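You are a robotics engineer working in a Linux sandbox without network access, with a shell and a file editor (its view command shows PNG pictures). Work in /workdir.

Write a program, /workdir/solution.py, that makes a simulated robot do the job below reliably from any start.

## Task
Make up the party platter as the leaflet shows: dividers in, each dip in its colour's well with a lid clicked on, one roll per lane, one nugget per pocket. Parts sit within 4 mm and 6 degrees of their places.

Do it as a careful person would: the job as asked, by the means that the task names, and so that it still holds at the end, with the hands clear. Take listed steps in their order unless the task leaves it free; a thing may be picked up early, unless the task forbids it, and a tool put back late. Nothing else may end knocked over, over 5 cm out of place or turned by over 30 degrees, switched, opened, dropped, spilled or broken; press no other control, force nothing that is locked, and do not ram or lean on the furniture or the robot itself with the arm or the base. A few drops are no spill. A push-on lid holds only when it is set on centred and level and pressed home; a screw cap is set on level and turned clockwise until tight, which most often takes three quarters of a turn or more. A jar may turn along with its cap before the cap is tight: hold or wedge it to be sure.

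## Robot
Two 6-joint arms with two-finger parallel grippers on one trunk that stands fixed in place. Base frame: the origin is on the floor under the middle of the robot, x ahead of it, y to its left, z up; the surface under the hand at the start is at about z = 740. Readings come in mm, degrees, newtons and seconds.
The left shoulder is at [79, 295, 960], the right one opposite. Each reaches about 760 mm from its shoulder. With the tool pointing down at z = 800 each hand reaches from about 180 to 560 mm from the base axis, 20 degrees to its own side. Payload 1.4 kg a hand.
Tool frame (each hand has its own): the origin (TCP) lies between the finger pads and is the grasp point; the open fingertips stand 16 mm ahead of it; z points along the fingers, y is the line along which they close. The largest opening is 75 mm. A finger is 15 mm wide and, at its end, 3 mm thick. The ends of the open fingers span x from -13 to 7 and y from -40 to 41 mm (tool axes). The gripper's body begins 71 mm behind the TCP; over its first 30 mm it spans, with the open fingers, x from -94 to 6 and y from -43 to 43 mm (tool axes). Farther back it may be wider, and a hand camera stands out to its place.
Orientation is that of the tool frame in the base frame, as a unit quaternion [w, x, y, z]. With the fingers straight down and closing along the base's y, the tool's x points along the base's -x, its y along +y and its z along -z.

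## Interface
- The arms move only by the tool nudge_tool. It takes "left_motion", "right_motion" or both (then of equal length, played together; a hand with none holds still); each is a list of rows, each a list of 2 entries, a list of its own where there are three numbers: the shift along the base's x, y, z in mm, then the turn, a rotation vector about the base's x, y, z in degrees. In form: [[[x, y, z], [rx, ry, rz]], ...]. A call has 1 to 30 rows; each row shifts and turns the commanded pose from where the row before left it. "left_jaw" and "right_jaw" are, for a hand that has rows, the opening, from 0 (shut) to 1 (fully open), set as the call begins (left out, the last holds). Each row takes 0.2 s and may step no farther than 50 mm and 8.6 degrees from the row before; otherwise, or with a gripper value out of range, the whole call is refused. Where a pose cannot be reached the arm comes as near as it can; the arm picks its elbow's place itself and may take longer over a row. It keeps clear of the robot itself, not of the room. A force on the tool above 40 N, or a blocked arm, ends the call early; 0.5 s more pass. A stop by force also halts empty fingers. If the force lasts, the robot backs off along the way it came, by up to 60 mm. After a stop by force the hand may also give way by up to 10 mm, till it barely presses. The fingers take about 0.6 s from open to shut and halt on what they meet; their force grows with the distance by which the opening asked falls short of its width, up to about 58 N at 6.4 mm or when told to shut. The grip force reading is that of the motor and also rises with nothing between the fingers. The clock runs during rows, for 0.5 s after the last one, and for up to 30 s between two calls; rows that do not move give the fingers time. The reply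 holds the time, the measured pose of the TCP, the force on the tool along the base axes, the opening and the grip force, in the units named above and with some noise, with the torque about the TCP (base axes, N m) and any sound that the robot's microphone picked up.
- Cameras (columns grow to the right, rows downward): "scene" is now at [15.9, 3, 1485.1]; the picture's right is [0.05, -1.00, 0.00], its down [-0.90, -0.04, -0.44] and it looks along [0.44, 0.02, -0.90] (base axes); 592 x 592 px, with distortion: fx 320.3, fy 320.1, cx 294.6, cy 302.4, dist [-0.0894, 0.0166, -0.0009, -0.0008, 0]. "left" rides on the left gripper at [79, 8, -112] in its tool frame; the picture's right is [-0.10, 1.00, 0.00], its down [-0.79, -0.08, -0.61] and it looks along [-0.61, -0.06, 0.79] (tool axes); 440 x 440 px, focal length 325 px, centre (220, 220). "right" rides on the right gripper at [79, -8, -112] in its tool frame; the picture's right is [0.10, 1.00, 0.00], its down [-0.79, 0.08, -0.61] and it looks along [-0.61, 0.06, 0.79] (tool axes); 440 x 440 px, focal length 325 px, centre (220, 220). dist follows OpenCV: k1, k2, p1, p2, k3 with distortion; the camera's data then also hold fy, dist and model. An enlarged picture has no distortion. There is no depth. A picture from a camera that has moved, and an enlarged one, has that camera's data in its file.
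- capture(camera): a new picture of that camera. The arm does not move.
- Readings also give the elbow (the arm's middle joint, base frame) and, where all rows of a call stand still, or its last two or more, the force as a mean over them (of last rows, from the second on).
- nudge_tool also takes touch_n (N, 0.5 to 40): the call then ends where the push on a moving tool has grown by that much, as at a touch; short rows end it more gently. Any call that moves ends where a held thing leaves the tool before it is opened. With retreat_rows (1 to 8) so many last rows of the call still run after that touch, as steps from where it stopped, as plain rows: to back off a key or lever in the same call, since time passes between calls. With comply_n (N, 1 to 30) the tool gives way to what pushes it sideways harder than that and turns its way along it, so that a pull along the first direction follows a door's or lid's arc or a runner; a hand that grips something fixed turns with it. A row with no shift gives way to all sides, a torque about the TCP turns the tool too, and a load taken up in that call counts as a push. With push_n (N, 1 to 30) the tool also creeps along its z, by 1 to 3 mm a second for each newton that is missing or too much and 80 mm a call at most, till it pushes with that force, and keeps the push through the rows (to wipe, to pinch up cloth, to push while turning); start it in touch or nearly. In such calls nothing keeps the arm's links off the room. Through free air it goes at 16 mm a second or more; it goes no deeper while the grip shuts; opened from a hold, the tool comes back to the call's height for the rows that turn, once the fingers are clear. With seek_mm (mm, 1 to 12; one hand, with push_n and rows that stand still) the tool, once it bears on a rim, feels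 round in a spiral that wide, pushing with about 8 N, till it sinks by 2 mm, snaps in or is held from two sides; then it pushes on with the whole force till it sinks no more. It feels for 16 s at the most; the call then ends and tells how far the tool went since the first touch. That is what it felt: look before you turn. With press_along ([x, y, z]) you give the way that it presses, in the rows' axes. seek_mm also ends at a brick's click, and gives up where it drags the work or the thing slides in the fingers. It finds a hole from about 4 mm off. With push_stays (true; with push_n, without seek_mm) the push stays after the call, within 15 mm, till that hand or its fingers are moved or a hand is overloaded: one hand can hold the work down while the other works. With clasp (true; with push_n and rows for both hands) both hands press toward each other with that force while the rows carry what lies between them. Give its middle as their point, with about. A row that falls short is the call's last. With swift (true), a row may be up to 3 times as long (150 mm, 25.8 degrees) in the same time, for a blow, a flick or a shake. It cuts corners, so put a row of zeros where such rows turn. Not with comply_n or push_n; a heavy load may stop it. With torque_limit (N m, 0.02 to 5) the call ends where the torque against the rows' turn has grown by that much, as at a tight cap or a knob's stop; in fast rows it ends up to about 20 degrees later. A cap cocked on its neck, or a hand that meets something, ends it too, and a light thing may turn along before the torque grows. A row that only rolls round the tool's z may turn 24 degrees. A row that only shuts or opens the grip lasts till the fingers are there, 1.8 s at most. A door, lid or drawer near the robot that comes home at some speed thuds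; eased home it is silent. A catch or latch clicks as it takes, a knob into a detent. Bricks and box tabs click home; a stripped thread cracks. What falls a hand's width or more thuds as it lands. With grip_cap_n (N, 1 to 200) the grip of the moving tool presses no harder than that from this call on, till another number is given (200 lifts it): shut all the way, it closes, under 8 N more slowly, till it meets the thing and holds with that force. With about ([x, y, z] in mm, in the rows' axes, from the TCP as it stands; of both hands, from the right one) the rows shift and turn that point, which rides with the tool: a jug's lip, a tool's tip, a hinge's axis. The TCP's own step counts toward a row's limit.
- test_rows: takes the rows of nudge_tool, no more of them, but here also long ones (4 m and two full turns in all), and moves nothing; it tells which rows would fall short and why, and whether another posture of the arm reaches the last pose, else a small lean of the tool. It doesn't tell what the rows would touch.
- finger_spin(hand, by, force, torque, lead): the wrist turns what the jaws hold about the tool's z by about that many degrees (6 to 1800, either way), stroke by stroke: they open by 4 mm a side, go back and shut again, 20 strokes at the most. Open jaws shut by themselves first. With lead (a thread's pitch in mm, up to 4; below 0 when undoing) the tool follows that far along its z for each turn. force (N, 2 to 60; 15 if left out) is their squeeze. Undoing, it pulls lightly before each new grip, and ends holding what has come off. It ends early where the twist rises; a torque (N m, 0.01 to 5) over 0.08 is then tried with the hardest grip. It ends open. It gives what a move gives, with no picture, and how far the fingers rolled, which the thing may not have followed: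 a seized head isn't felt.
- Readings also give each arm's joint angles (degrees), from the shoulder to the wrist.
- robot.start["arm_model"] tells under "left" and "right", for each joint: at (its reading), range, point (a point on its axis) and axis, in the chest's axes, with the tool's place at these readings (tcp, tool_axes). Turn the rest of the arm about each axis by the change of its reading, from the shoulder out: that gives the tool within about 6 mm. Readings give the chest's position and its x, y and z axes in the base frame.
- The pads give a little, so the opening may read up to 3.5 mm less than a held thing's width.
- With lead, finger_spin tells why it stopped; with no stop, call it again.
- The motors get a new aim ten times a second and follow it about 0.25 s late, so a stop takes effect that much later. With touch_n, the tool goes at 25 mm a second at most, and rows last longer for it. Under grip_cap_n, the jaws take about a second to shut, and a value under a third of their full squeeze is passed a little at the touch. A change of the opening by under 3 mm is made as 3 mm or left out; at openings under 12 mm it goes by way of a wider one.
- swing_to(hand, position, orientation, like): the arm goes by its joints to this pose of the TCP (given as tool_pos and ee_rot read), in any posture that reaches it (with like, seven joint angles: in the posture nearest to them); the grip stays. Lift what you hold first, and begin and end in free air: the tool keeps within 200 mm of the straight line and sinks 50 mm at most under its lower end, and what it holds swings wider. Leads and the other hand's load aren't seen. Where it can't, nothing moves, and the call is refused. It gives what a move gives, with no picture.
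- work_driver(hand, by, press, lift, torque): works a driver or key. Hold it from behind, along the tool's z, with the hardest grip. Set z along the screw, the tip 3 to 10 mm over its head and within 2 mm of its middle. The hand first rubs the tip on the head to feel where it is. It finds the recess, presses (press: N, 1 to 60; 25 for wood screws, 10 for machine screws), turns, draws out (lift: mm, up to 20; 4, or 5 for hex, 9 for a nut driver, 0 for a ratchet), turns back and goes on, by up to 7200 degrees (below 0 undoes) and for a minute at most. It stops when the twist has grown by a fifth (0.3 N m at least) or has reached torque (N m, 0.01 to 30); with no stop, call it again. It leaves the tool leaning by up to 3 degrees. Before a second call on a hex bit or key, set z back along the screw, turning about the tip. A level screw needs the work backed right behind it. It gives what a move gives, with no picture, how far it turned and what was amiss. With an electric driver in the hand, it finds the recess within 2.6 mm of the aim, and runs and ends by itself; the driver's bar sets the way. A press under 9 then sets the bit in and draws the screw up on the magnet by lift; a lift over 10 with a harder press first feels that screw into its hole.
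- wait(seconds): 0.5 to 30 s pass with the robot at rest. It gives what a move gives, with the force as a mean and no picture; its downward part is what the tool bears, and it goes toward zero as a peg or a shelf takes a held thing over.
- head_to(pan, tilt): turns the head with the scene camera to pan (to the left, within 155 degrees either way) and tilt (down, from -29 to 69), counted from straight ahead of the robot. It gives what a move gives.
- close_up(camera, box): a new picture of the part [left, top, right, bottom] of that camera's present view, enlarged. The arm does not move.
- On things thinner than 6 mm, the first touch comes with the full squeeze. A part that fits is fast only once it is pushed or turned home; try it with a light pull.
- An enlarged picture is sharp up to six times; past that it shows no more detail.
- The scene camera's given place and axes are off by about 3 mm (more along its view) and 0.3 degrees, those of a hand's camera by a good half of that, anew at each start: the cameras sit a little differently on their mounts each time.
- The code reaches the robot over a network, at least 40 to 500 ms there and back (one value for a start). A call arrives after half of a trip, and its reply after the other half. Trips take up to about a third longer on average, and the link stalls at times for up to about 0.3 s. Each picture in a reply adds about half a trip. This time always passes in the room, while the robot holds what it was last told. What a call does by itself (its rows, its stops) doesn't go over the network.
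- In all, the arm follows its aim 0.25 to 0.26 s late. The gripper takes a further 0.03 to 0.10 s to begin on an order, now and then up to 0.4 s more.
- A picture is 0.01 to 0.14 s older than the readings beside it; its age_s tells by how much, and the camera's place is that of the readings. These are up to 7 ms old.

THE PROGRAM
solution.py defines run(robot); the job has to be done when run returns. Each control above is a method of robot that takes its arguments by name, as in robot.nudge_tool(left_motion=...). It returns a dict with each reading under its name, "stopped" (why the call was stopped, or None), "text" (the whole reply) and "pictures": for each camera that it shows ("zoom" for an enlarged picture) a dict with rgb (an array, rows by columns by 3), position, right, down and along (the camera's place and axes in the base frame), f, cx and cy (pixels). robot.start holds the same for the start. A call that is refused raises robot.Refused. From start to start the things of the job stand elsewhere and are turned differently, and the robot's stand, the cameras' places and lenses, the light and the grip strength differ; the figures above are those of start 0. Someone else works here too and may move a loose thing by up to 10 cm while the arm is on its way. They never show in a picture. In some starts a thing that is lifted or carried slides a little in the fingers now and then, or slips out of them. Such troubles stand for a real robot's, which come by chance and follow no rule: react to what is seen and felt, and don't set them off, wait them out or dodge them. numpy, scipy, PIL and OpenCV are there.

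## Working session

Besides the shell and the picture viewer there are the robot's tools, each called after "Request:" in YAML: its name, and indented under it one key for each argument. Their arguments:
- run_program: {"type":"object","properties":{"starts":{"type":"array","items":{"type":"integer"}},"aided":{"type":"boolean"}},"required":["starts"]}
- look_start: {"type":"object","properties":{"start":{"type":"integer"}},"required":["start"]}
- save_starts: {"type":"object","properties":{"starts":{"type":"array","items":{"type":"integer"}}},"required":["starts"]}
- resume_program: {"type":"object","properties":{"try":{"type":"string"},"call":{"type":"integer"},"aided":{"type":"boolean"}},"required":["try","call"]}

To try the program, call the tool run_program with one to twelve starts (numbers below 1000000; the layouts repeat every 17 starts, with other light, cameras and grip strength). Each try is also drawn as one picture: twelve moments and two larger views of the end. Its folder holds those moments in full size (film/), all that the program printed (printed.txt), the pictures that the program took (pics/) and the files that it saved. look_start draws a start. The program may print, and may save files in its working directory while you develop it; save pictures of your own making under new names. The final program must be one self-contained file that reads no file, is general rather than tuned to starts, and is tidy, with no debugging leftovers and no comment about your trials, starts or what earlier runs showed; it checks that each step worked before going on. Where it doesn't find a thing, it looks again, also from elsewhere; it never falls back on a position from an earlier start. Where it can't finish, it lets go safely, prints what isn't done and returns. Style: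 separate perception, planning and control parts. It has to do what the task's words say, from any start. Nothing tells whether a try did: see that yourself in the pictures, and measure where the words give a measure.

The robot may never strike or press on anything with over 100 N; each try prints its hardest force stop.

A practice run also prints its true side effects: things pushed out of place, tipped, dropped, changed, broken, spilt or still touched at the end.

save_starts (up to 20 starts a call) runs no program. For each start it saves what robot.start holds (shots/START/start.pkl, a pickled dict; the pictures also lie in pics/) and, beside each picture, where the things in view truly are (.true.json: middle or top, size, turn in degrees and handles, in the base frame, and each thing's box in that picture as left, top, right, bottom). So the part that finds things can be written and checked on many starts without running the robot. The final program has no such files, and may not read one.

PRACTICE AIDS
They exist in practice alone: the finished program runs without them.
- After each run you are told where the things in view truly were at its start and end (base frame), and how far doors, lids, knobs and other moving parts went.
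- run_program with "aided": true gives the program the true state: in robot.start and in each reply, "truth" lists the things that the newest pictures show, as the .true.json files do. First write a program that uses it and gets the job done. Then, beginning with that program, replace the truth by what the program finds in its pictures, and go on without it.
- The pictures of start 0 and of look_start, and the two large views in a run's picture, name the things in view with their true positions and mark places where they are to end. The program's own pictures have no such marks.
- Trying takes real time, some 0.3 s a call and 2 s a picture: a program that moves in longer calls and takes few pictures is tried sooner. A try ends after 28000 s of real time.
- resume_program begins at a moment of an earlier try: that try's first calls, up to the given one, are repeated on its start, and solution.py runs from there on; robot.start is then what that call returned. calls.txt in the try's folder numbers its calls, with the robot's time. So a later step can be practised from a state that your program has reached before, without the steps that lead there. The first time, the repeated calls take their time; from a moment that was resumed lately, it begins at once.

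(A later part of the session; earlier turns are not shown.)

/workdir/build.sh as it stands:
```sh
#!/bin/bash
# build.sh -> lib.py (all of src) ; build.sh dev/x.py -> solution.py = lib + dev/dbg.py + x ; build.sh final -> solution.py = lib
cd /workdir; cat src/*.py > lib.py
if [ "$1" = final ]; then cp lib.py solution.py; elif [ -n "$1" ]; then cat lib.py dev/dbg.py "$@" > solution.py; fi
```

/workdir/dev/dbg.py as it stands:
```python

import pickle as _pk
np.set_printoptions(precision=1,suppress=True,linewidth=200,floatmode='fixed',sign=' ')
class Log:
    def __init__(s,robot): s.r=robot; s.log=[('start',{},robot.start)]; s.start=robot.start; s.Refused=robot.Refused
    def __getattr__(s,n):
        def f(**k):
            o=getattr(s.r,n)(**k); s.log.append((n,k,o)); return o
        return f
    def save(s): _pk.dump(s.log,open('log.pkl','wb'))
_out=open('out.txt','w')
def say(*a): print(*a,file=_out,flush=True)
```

Request:
run_program:
  starts: [8,25,42,59,76,93,110,127]
  aided: true

```text
start 8: the program ran to its end; ended at 180 s after 80 calls; force stops 0; side effects: none; picture: runs/037_start8/film.png
truly, at the start (base frame, mm): party platter middle [400.0, 34.0, 755.0], turned -90.0 degrees; platter divider middle [395.0, -343.0, 767.0], turned -90.0 degrees; platter divider middle [395.0, -389.0, 767.0], turned -90.0 degrees; golden spring roll middle [250.0, 401.0, 760.0], turned -87.0 degrees; golden spring roll middle [308.0, 407.0, 760.0], turned -92.0 degrees; golden spring roll middle [366.0, 401.0, 760.0], turned -89.0 degrees; golden spring roll middle [375.0, 492.0, 753.0], turned 0.0 degrees; golden spring roll middle [493.0, 469.0, 760.0], turned 85.0 degrees; golden nugget middle [250.0, 270.0, 759.0], turned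 -85.0 degrees; golden nugget middle [308.0, 278.0, 759.0], turned -96.0 degrees; golden nugget middle [366.0, 270.0, 759.0], turned 92.0 degrees; golden nugget middle [429.0, 381.0, 759.0], turned 159.0 degrees; golden nugget middle [633.0, 299.0, 751.0], turned -97.0 degrees; golden nugget middle [562.0, 306.0, 759.0], turned 83.0 degrees; chilli dip cup middle [385.0, -189.0, 764.0], turned -90.0 degrees; mustard dip cup middle [480.0, -189.0, 764.0], turned -90.0 degrees
truly, at the end (base frame, mm): party platter middle [400.0, 34.0, 755.0], turned -90.0 degrees; platter divider middle [395.0, -343.0, 767.0], turned -90.0 degrees; platter divider middle [395.0, -389.0, 767.0], turned -90.0 degrees; golden spring roll middle [250.0, 401.0, 760.0], turned -87.0 degrees; golden spring roll middle [308.0, 407.0, 760.0], turned -92.0 degrees; golden spring roll middle [366.0, 401.0, 760.0], turned -89.0 degrees; golden spring roll middle [375.0, 492.0, 753.0], turned 0.0 degrees; golden spring roll middle [493.0, 469.0, 760.0], turned 85.0 degrees; golden spring roll middle [459.0, 140.0, 758.0], turned -90.0 degrees; golden nugget middle [250.0, 270.0, 759.0], turned -85.0 degrees; golden nugget middle [308.0, 278.0, 759.0], turned -96.0 degrees; golden nugget middle [366.0, 270.0, 759.0], turned 92.0 degrees; golden nugget middle [429.0, 381.0, 759.0], turned 159.0 degrees; golden nugget middle [633.0, 299.0, 751.0], turned -97.0 degrees; golden nugget middle [562.0, 306.0, 759.0], turned 83.0 degrees; chilli dip cup middle [385.0, -189.0, 764.0], turned -90.0 degrees

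start 25: the program ran to its end; ended at 193 s after 80 calls; force stops 0; side effects: none; picture: runs/037_start25/film.png
truly, at the start (base frame, mm): party platter middle [400.0, 34.0, 755.0], turned -90.0 degrees; platter divider middle [395.0, -343.0, 767.0], turned -90.0 degrees; platter divider middle [395.0, -389.0, 767.0], turned -90.0 degrees; golden spring roll middle [250.0, 401.0, 760.0], turned -87.0 degrees; golden spring roll middle [308.0, 407.0, 760.0], turned -92.0 degrees; golden spring roll middle [366.0, 401.0, 760.0], turned -89.0 degrees; golden spring roll middle [375.0, 492.0, 753.0], turned 0.0 degrees; golden spring roll middle [493.0, 469.0, 760.0], turned 85.0 degrees; golden spring roll middle [582.0, 425.0, 753.0], turned -90.0 degrees; golden nugget middle [250.0, 270.0, 759.0], turned -85.0 degrees; golden nugget middle [308.0, 278.0, 759.0], turned -96.0 degrees; golden nugget middle [366.0, 270.0, 759.0], turned 92.0 degrees; golden nugget middle [429.0, 381.0, 759.0], turned 159.0 degrees; golden nugget middle [633.0, 299.0, 751.0], turned -97.0 degrees; golden nugget middle [562.0, 306.0, 759.0], turned 83.0 degrees; chilli dip cup middle [385.0, -189.0, 764.0], turned -90.0 degrees
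truly, at the end (base frame, mm): party platter middle [400.0, 34.0, 755.0], turned -90.0 degrees; platter divider middle [395.0, -343.0, 767.0], turned -90.0 degrees; platter divider middle [395.0, -389.0, 767.0], turned -90.0 degrees; golden spring roll middle [250.0, 401.0, 760.0], turned -87.0 degrees; golden spring roll middle [308.0, 407.0, 760.0], turned -92.0 degrees; golden spring roll middle [366.0, 401.0, 760.0], turned -89.0 degrees; golden spring roll middle [375.0, 492.0, 753.0], turned 0.0 degrees; golden spring roll middle [493.0, 469.0, 760.0], turned 85.0 degrees; golden spring roll middle [458.0, 140.0, 758.0], turned -89.0 degrees; golden nugget middle [250.0, 270.0, 759.0], turned -85.0 degrees; golden nugget middle [308.0, 278.0, 759.0], turned -96.0 degrees; golden nugget middle [366.0, 270.0, 759.0], turned 92.0 degrees; golden nugget middle [429.0, 381.0, 759.0], turned 159.0 degrees; golden nugget middle [633.0, 299.0, 751.0], turned -97.0 degrees; golden nugget middle [562.0, 306.0, 759.0], turned 83.0 degrees; chilli dip cup middle [385.0, -189.0, 764.0], turned -90.0 degrees

start 42: the program ran to its end; ended at 249 s after 101 calls; force stops 0; side effects: none; picture: runs/037_start42/film.png
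truly, at the start (base frame, mm): party platter middle [400.0, 34.0, 755.0], turned -90.0 degrees; platter divider middle [395.0, -343.0, 767.0], turned -90.0 degrees; platter divider middle [395.0, -389.0, 767.0], turned -90.0 degrees; golden spring roll middle [250.0, 401.0, 760.0], turned -87.0 degrees; golden spring roll middle [308.0, 407.0, 760.0], turned -92.0 degrees; golden spring roll middle [366.0, 401.0, 760.0], turned -89.0 degrees; golden spring roll middle [375.0, 491.0, 753.0], turned 0.0 degrees; golden spring roll middle [494.0, 469.0, 760.0], turned 85.0 degrees; golden spring roll middle [582.0, 425.0, 753.0], turned -90.0 degrees; golden nugget middle [250.0, 270.0, 759.0], turned -85.0 degrees; golden nugget middle [308.0, 278.0, 759.0], turned -96.0 degrees; golden nugget middle [366.0, 270.0, 759.0], turned 92.0 degrees; golden nugget middle [429.0, 381.0, 759.0], turned 159.0 degrees; golden nugget middle [633.0, 299.0, 751.0], turned -97.0 degrees; golden nugget middle [562.0, 306.0, 759.0], turned 83.0 degrees; chilli dip cup middle [385.0, -189.0, 764.0], turned -90.0 degrees
truly, at the end (base frame, mm): party platter middle [400.0, 34.0, 755.0], turned -90.0 degrees; platter divider middle [395.0, -343.0, 767.0], turned -90.0 degrees; platter divider middle [395.0, -389.0, 767.0], turned -90.0 degrees; golden spring roll middle [250.0, 401.0, 760.0], turned -87.0 degrees; golden spring roll middle [308.0, 407.0, 760.0], turned -92.0 degrees; golden spring roll middle [366.0, 401.0, 760.0], turned -89.0 degrees; golden spring roll middle [375.0, 491.0, 753.0], turned 0.0 degrees; golden spring roll middle [494.0, 469.0, 760.0], turned 85.0 degrees; golden spring roll middle [459.0, 141.0, 758.0], turned -91.0 degrees; golden nugget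 middle [250.0, 270.0, 759.0], turned -85.0 degrees; golden nugget middle [308.0, 278.0, 759.0], turned -96.0 degrees; golden nugget middle [366.0, 270.0, 759.0], turned 92.0 degrees; golden nugget middle [429.0, 381.0, 759.0], turned 159.0 degrees; golden nugget middle [633.0, 299.0, 751.0], turned -97.0 degrees; golden nugget middle [562.0, 306.0, 759.0], turned 83.0 degrees; chilli dip cup middle [385.0, -189.0, 764.0], turned -90.0 degrees

start 59: the program ran to its end; ended at 173 s after 73 calls; force stops 0; side effects: none; picture: runs/037_start59/film.png
truly, at the start (base frame, mm): party platter middle [400.0, 34.0, 755.0], turned -90.0 degrees; platter divider middle [395.0, -343.0, 767.0], turned -90.0 degrees; platter divider middle [395.0, -389.0, 767.0], turned -90.0 degrees; golden spring roll middle [250.0, 401.0, 760.0], turned -87.0 degrees; golden spring roll middle [308.0, 407.0, 760.0], turned -92.0 degrees; golden spring roll middle [366.0, 401.0, 760.0], turned -89.0 degrees; golden spring roll middle [375.0, 492.0, 753.0], turned 0.0 degrees; golden spring roll middle [493.0, 469.0, 760.0], turned 85.0 degrees; golden nugget middle [250.0, 270.0, 759.0], turned -85.0 degrees; golden nugget middle [308.0, 278.0, 759.0], turned -96.0 degrees; golden nugget middle [366.0, 270.0, 759.0], turned 92.0 degrees; golden nugget middle [429.0, 381.0, 759.0], turned 159.0 degrees; golden nugget middle [633.0, 299.0, 751.0], turned -97.0 degrees; golden nugget middle [562.0, 306.0, 759.0], turned 83.0 degrees; chilli dip cup middle [385.0, -189.0, 764.0], turned -90.0 degrees; mustard dip cup middle [480.0, -189.0, 764.0], turned -90.0 degrees
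truly, at the end (base frame, mm): party platter middle [400.0, 34.0, 755.0], turned -90.0 degrees; platter divider middle [395.0, -343.0, 767.0], turned -90.0 degrees; platter divider middle [395.0, -389.0, 767.0], turned -90.0 degrees; golden spring roll middle [250.0, 401.0, 760.0], turned -87.0 degrees; golden spring roll middle [308.0, 407.0, 760.0], turned -92.0 degrees; golden spring roll middle [366.0, 401.0, 760.0], turned -89.0 degrees; golden spring roll middle [375.0, 492.0, 753.0], turned 0.0 degrees; golden spring roll middle [493.0, 469.0, 760.0], turned 85.0 degrees; golden spring roll middle [459.0, 140.0, 758.0], turned -90.0 degrees; golden nugget middle [250.0, 270.0, 759.0], turned -85.0 degrees; golden nugget middle [308.0, 278.0, 759.0], turned -96.0 degrees; golden nugget middle [366.0, 270.0, 759.0], turned 92.0 degrees; golden nugget middle [429.0, 381.0, 759.0], turned 159.0 degrees; golden nugget middle [633.0, 299.0, 751.0], turned -97.0 degrees; golden nugget middle [562.0, 306.0, 759.0], turned 83.0 degrees; chilli dip cup middle [385.0, -189.0, 764.0], turned -90.0 degrees

start 76: the program ran to its end; ended at 178 s after 76 calls; force stops 0; side effects: none; picture: runs/037_start76/film.png
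truly, at the start (base frame, mm): party platter middle [400.0, 34.0, 755.0], turned -90.0 degrees; platter divider middle [395.0, -343.0, 767.0], turned -90.0 degrees; platter divider middle [395.0, -389.0, 767.0], turned -90.0 degrees; golden spring roll middle [250.0, 401.0, 760.0], turned -87.0 degrees; golden spring roll middle [308.0, 407.0, 760.0], turned -92.0 degrees; golden spring roll middle [366.0, 401.0, 760.0], turned -89.0 degrees; golden spring roll middle [375.0, 491.0, 753.0], turned 0.0 degrees; golden spring roll middle [494.0, 469.0, 760.0], turned 85.0 degrees; golden spring roll middle [582.0, 425.0, 753.0], turned -90.0 degrees; golden nugget middle [250.0, 270.0, 759.0], turned -85.0 degrees; golden nugget middle [308.0, 278.0, 759.0], turned -96.0 degrees; golden nugget middle [366.0, 270.0, 759.0], turned 92.0 degrees; golden nugget middle [429.0, 381.0, 759.0], turned 159.0 degrees; golden nugget middle [633.0, 299.0, 751.0], turned -97.0 degrees; golden nugget middle [562.0, 306.0, 759.0], turned 83.0 degrees; chilli dip cup middle [385.0, -189.0, 764.0], turned -90.0 degrees
truly, at the end (base frame, mm): party platter middle [400.0, 34.0, 755.0], turned -90.0 degrees; platter divider middle [395.0, -343.0, 767.0], turned -90.0 degrees; platter divider middle [395.0, -389.0, 767.0], turned -90.0 degrees; golden spring roll middle [250.0, 401.0, 760.0], turned -87.0 degrees; golden spring roll middle [308.0, 407.0, 760.0], turned -92.0 degrees; golden spring roll middle [366.0, 401.0, 760.0], turned -89.0 degrees; golden spring roll middle [375.0, 491.0, 753.0], turned 0.0 degrees; golden spring roll middle [494.0, 469.0, 760.0], turned 85.0 degrees; golden spring roll middle [457.0, 139.0, 758.0], turned -89.0 degrees; golden nugget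 middle [250.0, 270.0, 759.0], turned -85.0 degrees; golden nugget middle [308.0, 278.0, 759.0], turned -96.0 degrees; golden nugget middle [366.0, 270.0, 759.0], turned 92.0 degrees; golden nugget middle [429.0, 381.0, 759.0], turned 158.0 degrees; golden nugget middle [633.0, 299.0, 751.0], turned -97.0 degrees; golden nugget middle [562.0, 306.0, 759.0], turned 83.0 degrees; chilli dip cup middle [385.0, -189.0, 764.0], turned -90.0 degrees

start 93: the program ran to its end; ended at 178 s after 74 calls; force stops 0; side effects: none; picture: runs/037_start93/film.png
truly, at the start (base frame, mm): party platter middle [400.0, 34.0, 755.0], turned -90.0 degrees; platter divider middle [395.0, -343.0, 767.0], turned -90.0 degrees; platter divider middle [395.0, -389.0, 767.0], turned -90.0 degrees; golden spring roll middle [250.0, 401.0, 760.0], turned -87.0 degrees; golden spring roll middle [308.0, 407.0, 760.0], turned -92.0 degrees; golden spring roll middle [366.0, 401.0, 760.0], turned -89.0 degrees; golden spring roll middle [375.0, 492.0, 753.0], turned 0.0 degrees; golden spring roll middle [493.0, 469.0, 760.0], turned 85.0 degrees; golden spring roll middle [582.0, 425.0, 753.0], turned -90.0 degrees; golden nugget middle [250.0, 270.0, 759.0], turned -85.0 degrees; golden nugget middle [308.0, 278.0, 759.0], turned -96.0 degrees; golden nugget middle [366.0, 270.0, 759.0], turned 92.0 degrees; golden nugget middle [429.0, 381.0, 759.0], turned 159.0 degrees; golden nugget middle [633.0, 299.0, 751.0], turned -97.0 degrees; golden nugget middle [562.0, 306.0, 759.0], turned 83.0 degrees; chilli dip cup middle [385.0, -189.0, 764.0], turned -90.0 degrees
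truly, at the end (base frame, mm): party platter middle [400.0, 34.0, 755.0], turned -90.0 degrees; platter divider middle [395.0, -343.0, 767.0], turned -90.0 degrees; platter divider middle [395.0, -389.0, 767.0], turned -90.0 degrees; golden spring roll middle [250.0, 401.0, 760.0], turned -87.0 degrees; golden spring roll middle [308.0, 407.0, 760.0], turned -92.0 degrees; golden spring roll middle [366.0, 401.0, 760.0], turned -89.0 degrees; golden spring roll middle [375.0, 492.0, 753.0], turned 0.0 degrees; golden spring roll middle [493.0, 469.0, 760.0], turned 85.0 degrees; golden spring roll middle [459.0, 140.0, 758.0], turned -90.0 degrees; golden nugget middle [250.0, 270.0, 759.0], turned -85.0 degrees; golden nugget middle [308.0, 278.0, 759.0], turned -96.0 degrees; golden nugget middle [366.0, 270.0, 759.0], turned 92.0 degrees; golden nugget middle [429.0, 381.0, 759.0], turned 159.0 degrees; golden nugget middle [633.0, 299.0, 751.0], turned -97.0 degrees; golden nugget middle [562.0, 306.0, 759.0], turned 83.0 degrees; chilli dip cup middle [385.0, -189.0, 764.0], turned -90.0 degrees

start 110: the program ran to its end; ended at 186 s after 78 calls; force stops 0; side effects: none; picture: runs/037_start110/film.png
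truly, at the start (base frame, mm): party platter middle [400.0, 34.0, 755.0], turned -90.0 degrees; platter divider middle [395.0, -343.0, 767.0], turned -90.0 degrees; platter divider middle [395.0, -389.0, 767.0], turned -90.0 degrees; golden spring roll middle [250.0, 401.0, 760.0], turned -87.0 degrees; golden spring roll middle [308.0, 407.0, 760.0], turned -92.0 degrees; golden spring roll middle [366.0, 401.0, 760.0], turned -89.0 degrees; golden spring roll middle [375.0, 491.0, 753.0], turned 0.0 degrees; golden spring roll middle [494.0, 469.0, 760.0], turned 85.0 degrees; golden spring roll middle [582.0, 425.0, 753.0], turned -90.0 degrees; golden nugget middle [250.0, 270.0, 759.0], turned -85.0 degrees; golden nugget middle [308.0, 278.0, 759.0], turned -96.0 degrees; golden nugget middle [366.0, 270.0, 759.0], turned 92.0 degrees; golden nugget middle [429.0, 381.0, 759.0], turned 159.0 degrees; golden nugget middle [633.0, 299.0, 751.0], turned -97.0 degrees; golden nugget middle [562.0, 306.0, 759.0], turned 83.0 degrees; chilli dip cup middle [385.0, -189.0, 764.0], turned -90.0 degrees
truly, at the end (base frame, mm): party platter middle [400.0, 34.0, 755.0], turned -90.0 degrees; platter divider middle [395.0, -343.0, 767.0], turned -90.0 degrees; platter divider middle [395.0, -389.0, 767.0], turned -90.0 degrees; golden spring roll middle [250.0, 401.0, 760.0], turned -87.0 degrees; golden spring roll middle [308.0, 407.0, 760.0], turned -92.0 degrees; golden spring roll middle [366.0, 401.0, 760.0], turned -89.0 degrees; golden spring roll middle [375.0, 491.0, 753.0], turned 0.0 degrees; golden spring roll middle [494.0, 469.0, 760.0], turned 85.0 degrees; golden spring roll middle [459.0, 140.0, 758.0], turned -90.0 degrees; golden nugget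 middle [250.0, 270.0, 759.0], turned -85.0 degrees; golden nugget middle [308.0, 278.0, 759.0], turned -96.0 degrees; golden nugget middle [366.0, 270.0, 759.0], turned 92.0 degrees; golden nugget middle [429.0, 381.0, 759.0], turned 159.0 degrees; golden nugget middle [633.0, 299.0, 751.0], turned -97.0 degrees; golden nugget middle [562.0, 306.0, 759.0], turned 83.0 degrees; chilli dip cup middle [385.0, -189.0, 764.0], turned -90.0 degrees

start 127: the program ran to its end; ended at 171 s after 74 calls; force stops 0; side effects: none; picture: runs/037_start127/film.png
truly, at the start (base frame, mm): party platter middle [400.0, 34.0, 755.0], turned -90.0 degrees; platter divider middle [395.0, -343.0, 767.0], turned -90.0 degrees; platter divider middle [395.0, -389.0, 767.0], turned -90.0 degrees; golden spring roll middle [250.0, 401.0, 760.0], turned -87.0 degrees; golden spring roll middle [308.0, 407.0, 760.0], turned -92.0 degrees; golden spring roll middle [366.0, 401.0, 760.0], turned -89.0 degrees; golden spring roll middle [375.0, 491.0, 753.0], turned 0.0 degrees; golden spring roll middle [494.0, 469.0, 760.0], turned 85.0 degrees; golden spring roll middle [582.0, 425.0, 753.0], turned -90.0 degrees; golden nugget middle [250.0, 270.0, 759.0], turned -85.0 degrees; golden nugget middle [308.0, 278.0, 759.0], turned -96.0 degrees; golden nugget middle [366.0, 270.0, 759.0], turned 92.0 degrees; golden nugget middle [429.0, 381.0, 759.0], turned 159.0 degrees; golden nugget middle [633.0, 299.0, 751.0], turned -97.0 degrees; golden nugget middle [562.0, 306.0, 759.0], turned 83.0 degrees; chilli dip cup middle [385.0, -189.0, 764.0], turned -90.0 degrees
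truly, at the end (base frame, mm): party platter middle [400.0, 34.0, 755.0], turned -90.0 degrees; platter divider middle [395.0, -343.0, 767.0], turned -90.0 degrees; platter divider middle [395.0, -389.0, 767.0], turned -90.0 degrees; golden spring roll middle [250.0, 401.0, 760.0], turned -87.0 degrees; golden spring roll middle [308.0, 407.0, 760.0], turned -92.0 degrees; golden spring roll middle [366.0, 401.0, 760.0], turned -89.0 degrees; golden spring roll middle [375.0, 491.0, 753.0], turned 0.0 degrees; golden spring roll middle [494.0, 469.0, 760.0], turned 85.0 degrees; golden spring roll middle [458.0, 140.0, 758.0], turned -90.0 degrees; golden nugget middle [250.0, 270.0, 759.0], turned -85.0 degrees; golden nugget middle [308.0, 278.0, 759.0], turned -96.0 degrees; golden nugget middle [366.0, 270.0, 759.0], turned 92.0 degrees; golden nugget middle [429.0, 381.0, 759.0], turned 159.0 degrees; golden nugget middle [633.0, 299.0, 751.0], turned -97.0 degrees; golden nugget middle [562.0, 306.0, 759.0], turned 83.0 degrees; chilli dip cup middle [385.0, -189.0, 764.0], turned -90.0 degrees
```

```bash
cd /workdir; for d in runs/037*; do echo $d; grep -E "MOVE|shut|put|SETB|TRUTH|Trace|no move" $d/out.txt | tail -n +2 | cut -c1-130; done
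```

```text
runs/037_start110
#32 t42 MOVE l roll(582,422)->(607,422)* c26.0 y180 t0 l20 a0 g0/0/0
TRUTH [([375.0, 491.0, 753.0], 0.0, 24), ([594.0, 424.0, 752.0], -91.0, 2)]
#50 t120 MOVE l roll(592,420)->(460,138) c3.3 y180 t0 l6 a0 g28/37/37
  shut 23.4 5.4
  put #77 (109, 121) [-0.3 -1.1 -0.1] [ 1.1  1.4] ERR [-0.3 -1.8 -0.6] yaw -1 tilt 2
runs/037_start127
#32 t40 MOVE l roll(581,423)->(606,423)* c25.9 y180 t0 l20 a0 g0/0/0
TRUTH [([375.0, 491.0, 753.0], 0.0, 24), ([591.0, 424.0, 752.0], -91.0, 2)]
#50 t114 MOVE l roll(589,422)->(459,139) c3.9 y180 t0 l6 a0 g28/37/37
  shut 25.2 1.8
  put #73 (108, 122) [-0.9 -1.5 -0.1] [ 1.8  0.3] ERR [ 0.3 -1.8 -0.6] yaw -0 tilt 0
runs/037_start25
#38 t93 MOVE l roll(582,423)->(607,423)* c26.0 y180 t0 l20 a0 g0/0/0
TRUTH [([375.0, 492.0, 753.0], 0.0, 24), ([592.0, 424.0, 752.0], -91.0, 0)]
#55 t130 MOVE l roll(591,422)->(460,139) c3.2 y180 t0 l6 a0 g28/37/37
  shut 25.6 1.9
  put #79 (111, 122) [-0.7 -1.8 -0.0] [ 1.9  0.2] ERR [ 0.8 -2.2 -0.5] yaw -1 tilt 0
runs/037_start42
#32 t44 MOVE l roll(582,422)->(607,422)* c26.0 y180 t0 l20 a0 g0/0/0
TRUTH [([375.0, 491.0, 753.0], 0.0, 24), ([601.0, 425.0, 753.0], -91.0, 34)]
#49 t123 MOVE l roll(601,423)->(459,139) c7.7 y180 t0 l24 a0 g28/44/33
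  shut 22.6 1.7
  put #76 (112, 123) [-3.5 -0.9  0.1] [ 3.6  1.8] ERR [ 0.4 -0.2 -0.4] yaw -0 tilt 13
#76 t192 MOVE l roll(455,138)->(458,139) c1.0 y180 t0 l0 a0 g28/44/37
  shut 24.4 3.3
  put #100 (112, 123) [-0.2 -0.4 -0.1] [ 0.5  1.3] ERR [-0.3 -1.8 -0.6] yaw 0 tilt 2
runs/037_start59
#32 t41 MOVE l roll(581,423)->(606,423)* c25.9 y180 t0 l20 a0 g0/0/0
TRUTH [([375.0, 492.0, 753.0], 0.0, 24), ([590.0, 425.0, 752.0], -90.0, 0)]
#49 t115 MOVE l roll(589,422)->(459,139) c3.9 y180 t0 l6 a0 g28/37/37
  shut 23.1 4.8
  put #72 (114, 123) [-0.2 -1.4 -0.1] [ 1.4  1.0] ERR [-0.3 -1.7 -0.6] yaw -0 tilt 0
runs/037_start76
#32 t40 MOVE l roll(580,423)->(606,424)* c25.9 y180 t0 l20 a0 g0/0/0
TRUTH [([375.0, 491.0, 753.0], 0.0, 24), ([590.0, 424.0, 752.0], -91.0, 2)]
#49 t114 MOVE l roll(588,422)->(459,139) c3.1 y180 t0 l6 a0 g28/37/33
  shut 25.6 1.4
  put #75 (108, 122) [-1.5 -1.9 -0.0] [ 2.4  0.4] ERR [ 0.4 -1.0 -0.5] yaw -1 tilt 0
runs/037_start8
#38 t89 MOVE l roll(581,422)->(606,423)* c26.0 y180 t0 l20 a0 g0/0/0
TRUTH [([375.0, 492.0, 753.0], 0.0, 24), ([591.0, 425.0, 752.0], -90.0, 0)]
#55 t123 MOVE l roll(589,422)->(459,139) c3.2 y180 t0 l6 a0 g28/37/37
  shut 25.5 2.0
  put #79 (108, 123) [ 0.5 -0.6 -0.1] [ 0.8  0.4] ERR [ 0.5 -1.4 -0.6] yaw -0 tilt 2
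runs/037_start93
#32 t40 MOVE l roll(581,423)->(606,423)* c26.0 y180 t0 l20 a0 g0/0/0
TRUTH [([375.0, 492.0, 753.0], 0.0, 24), ([591.0, 425.0, 752.0], -90.0, 0)]
#50 t117 MOVE l roll(588,423)->(459,139) c3.9 y180 t0 l6 a0 g28/37/37
  shut 22.1 4.8
  put #73 (114, 123) [-0.5 -1.2 -0.1] [ 1.3  0.3] ERR [ 0.2 -1.6 -0.6] yaw -0 tilt 2
```

```bash
cd /workdir; ./build.sh dev/trace.py
```

```text
(no output)
```

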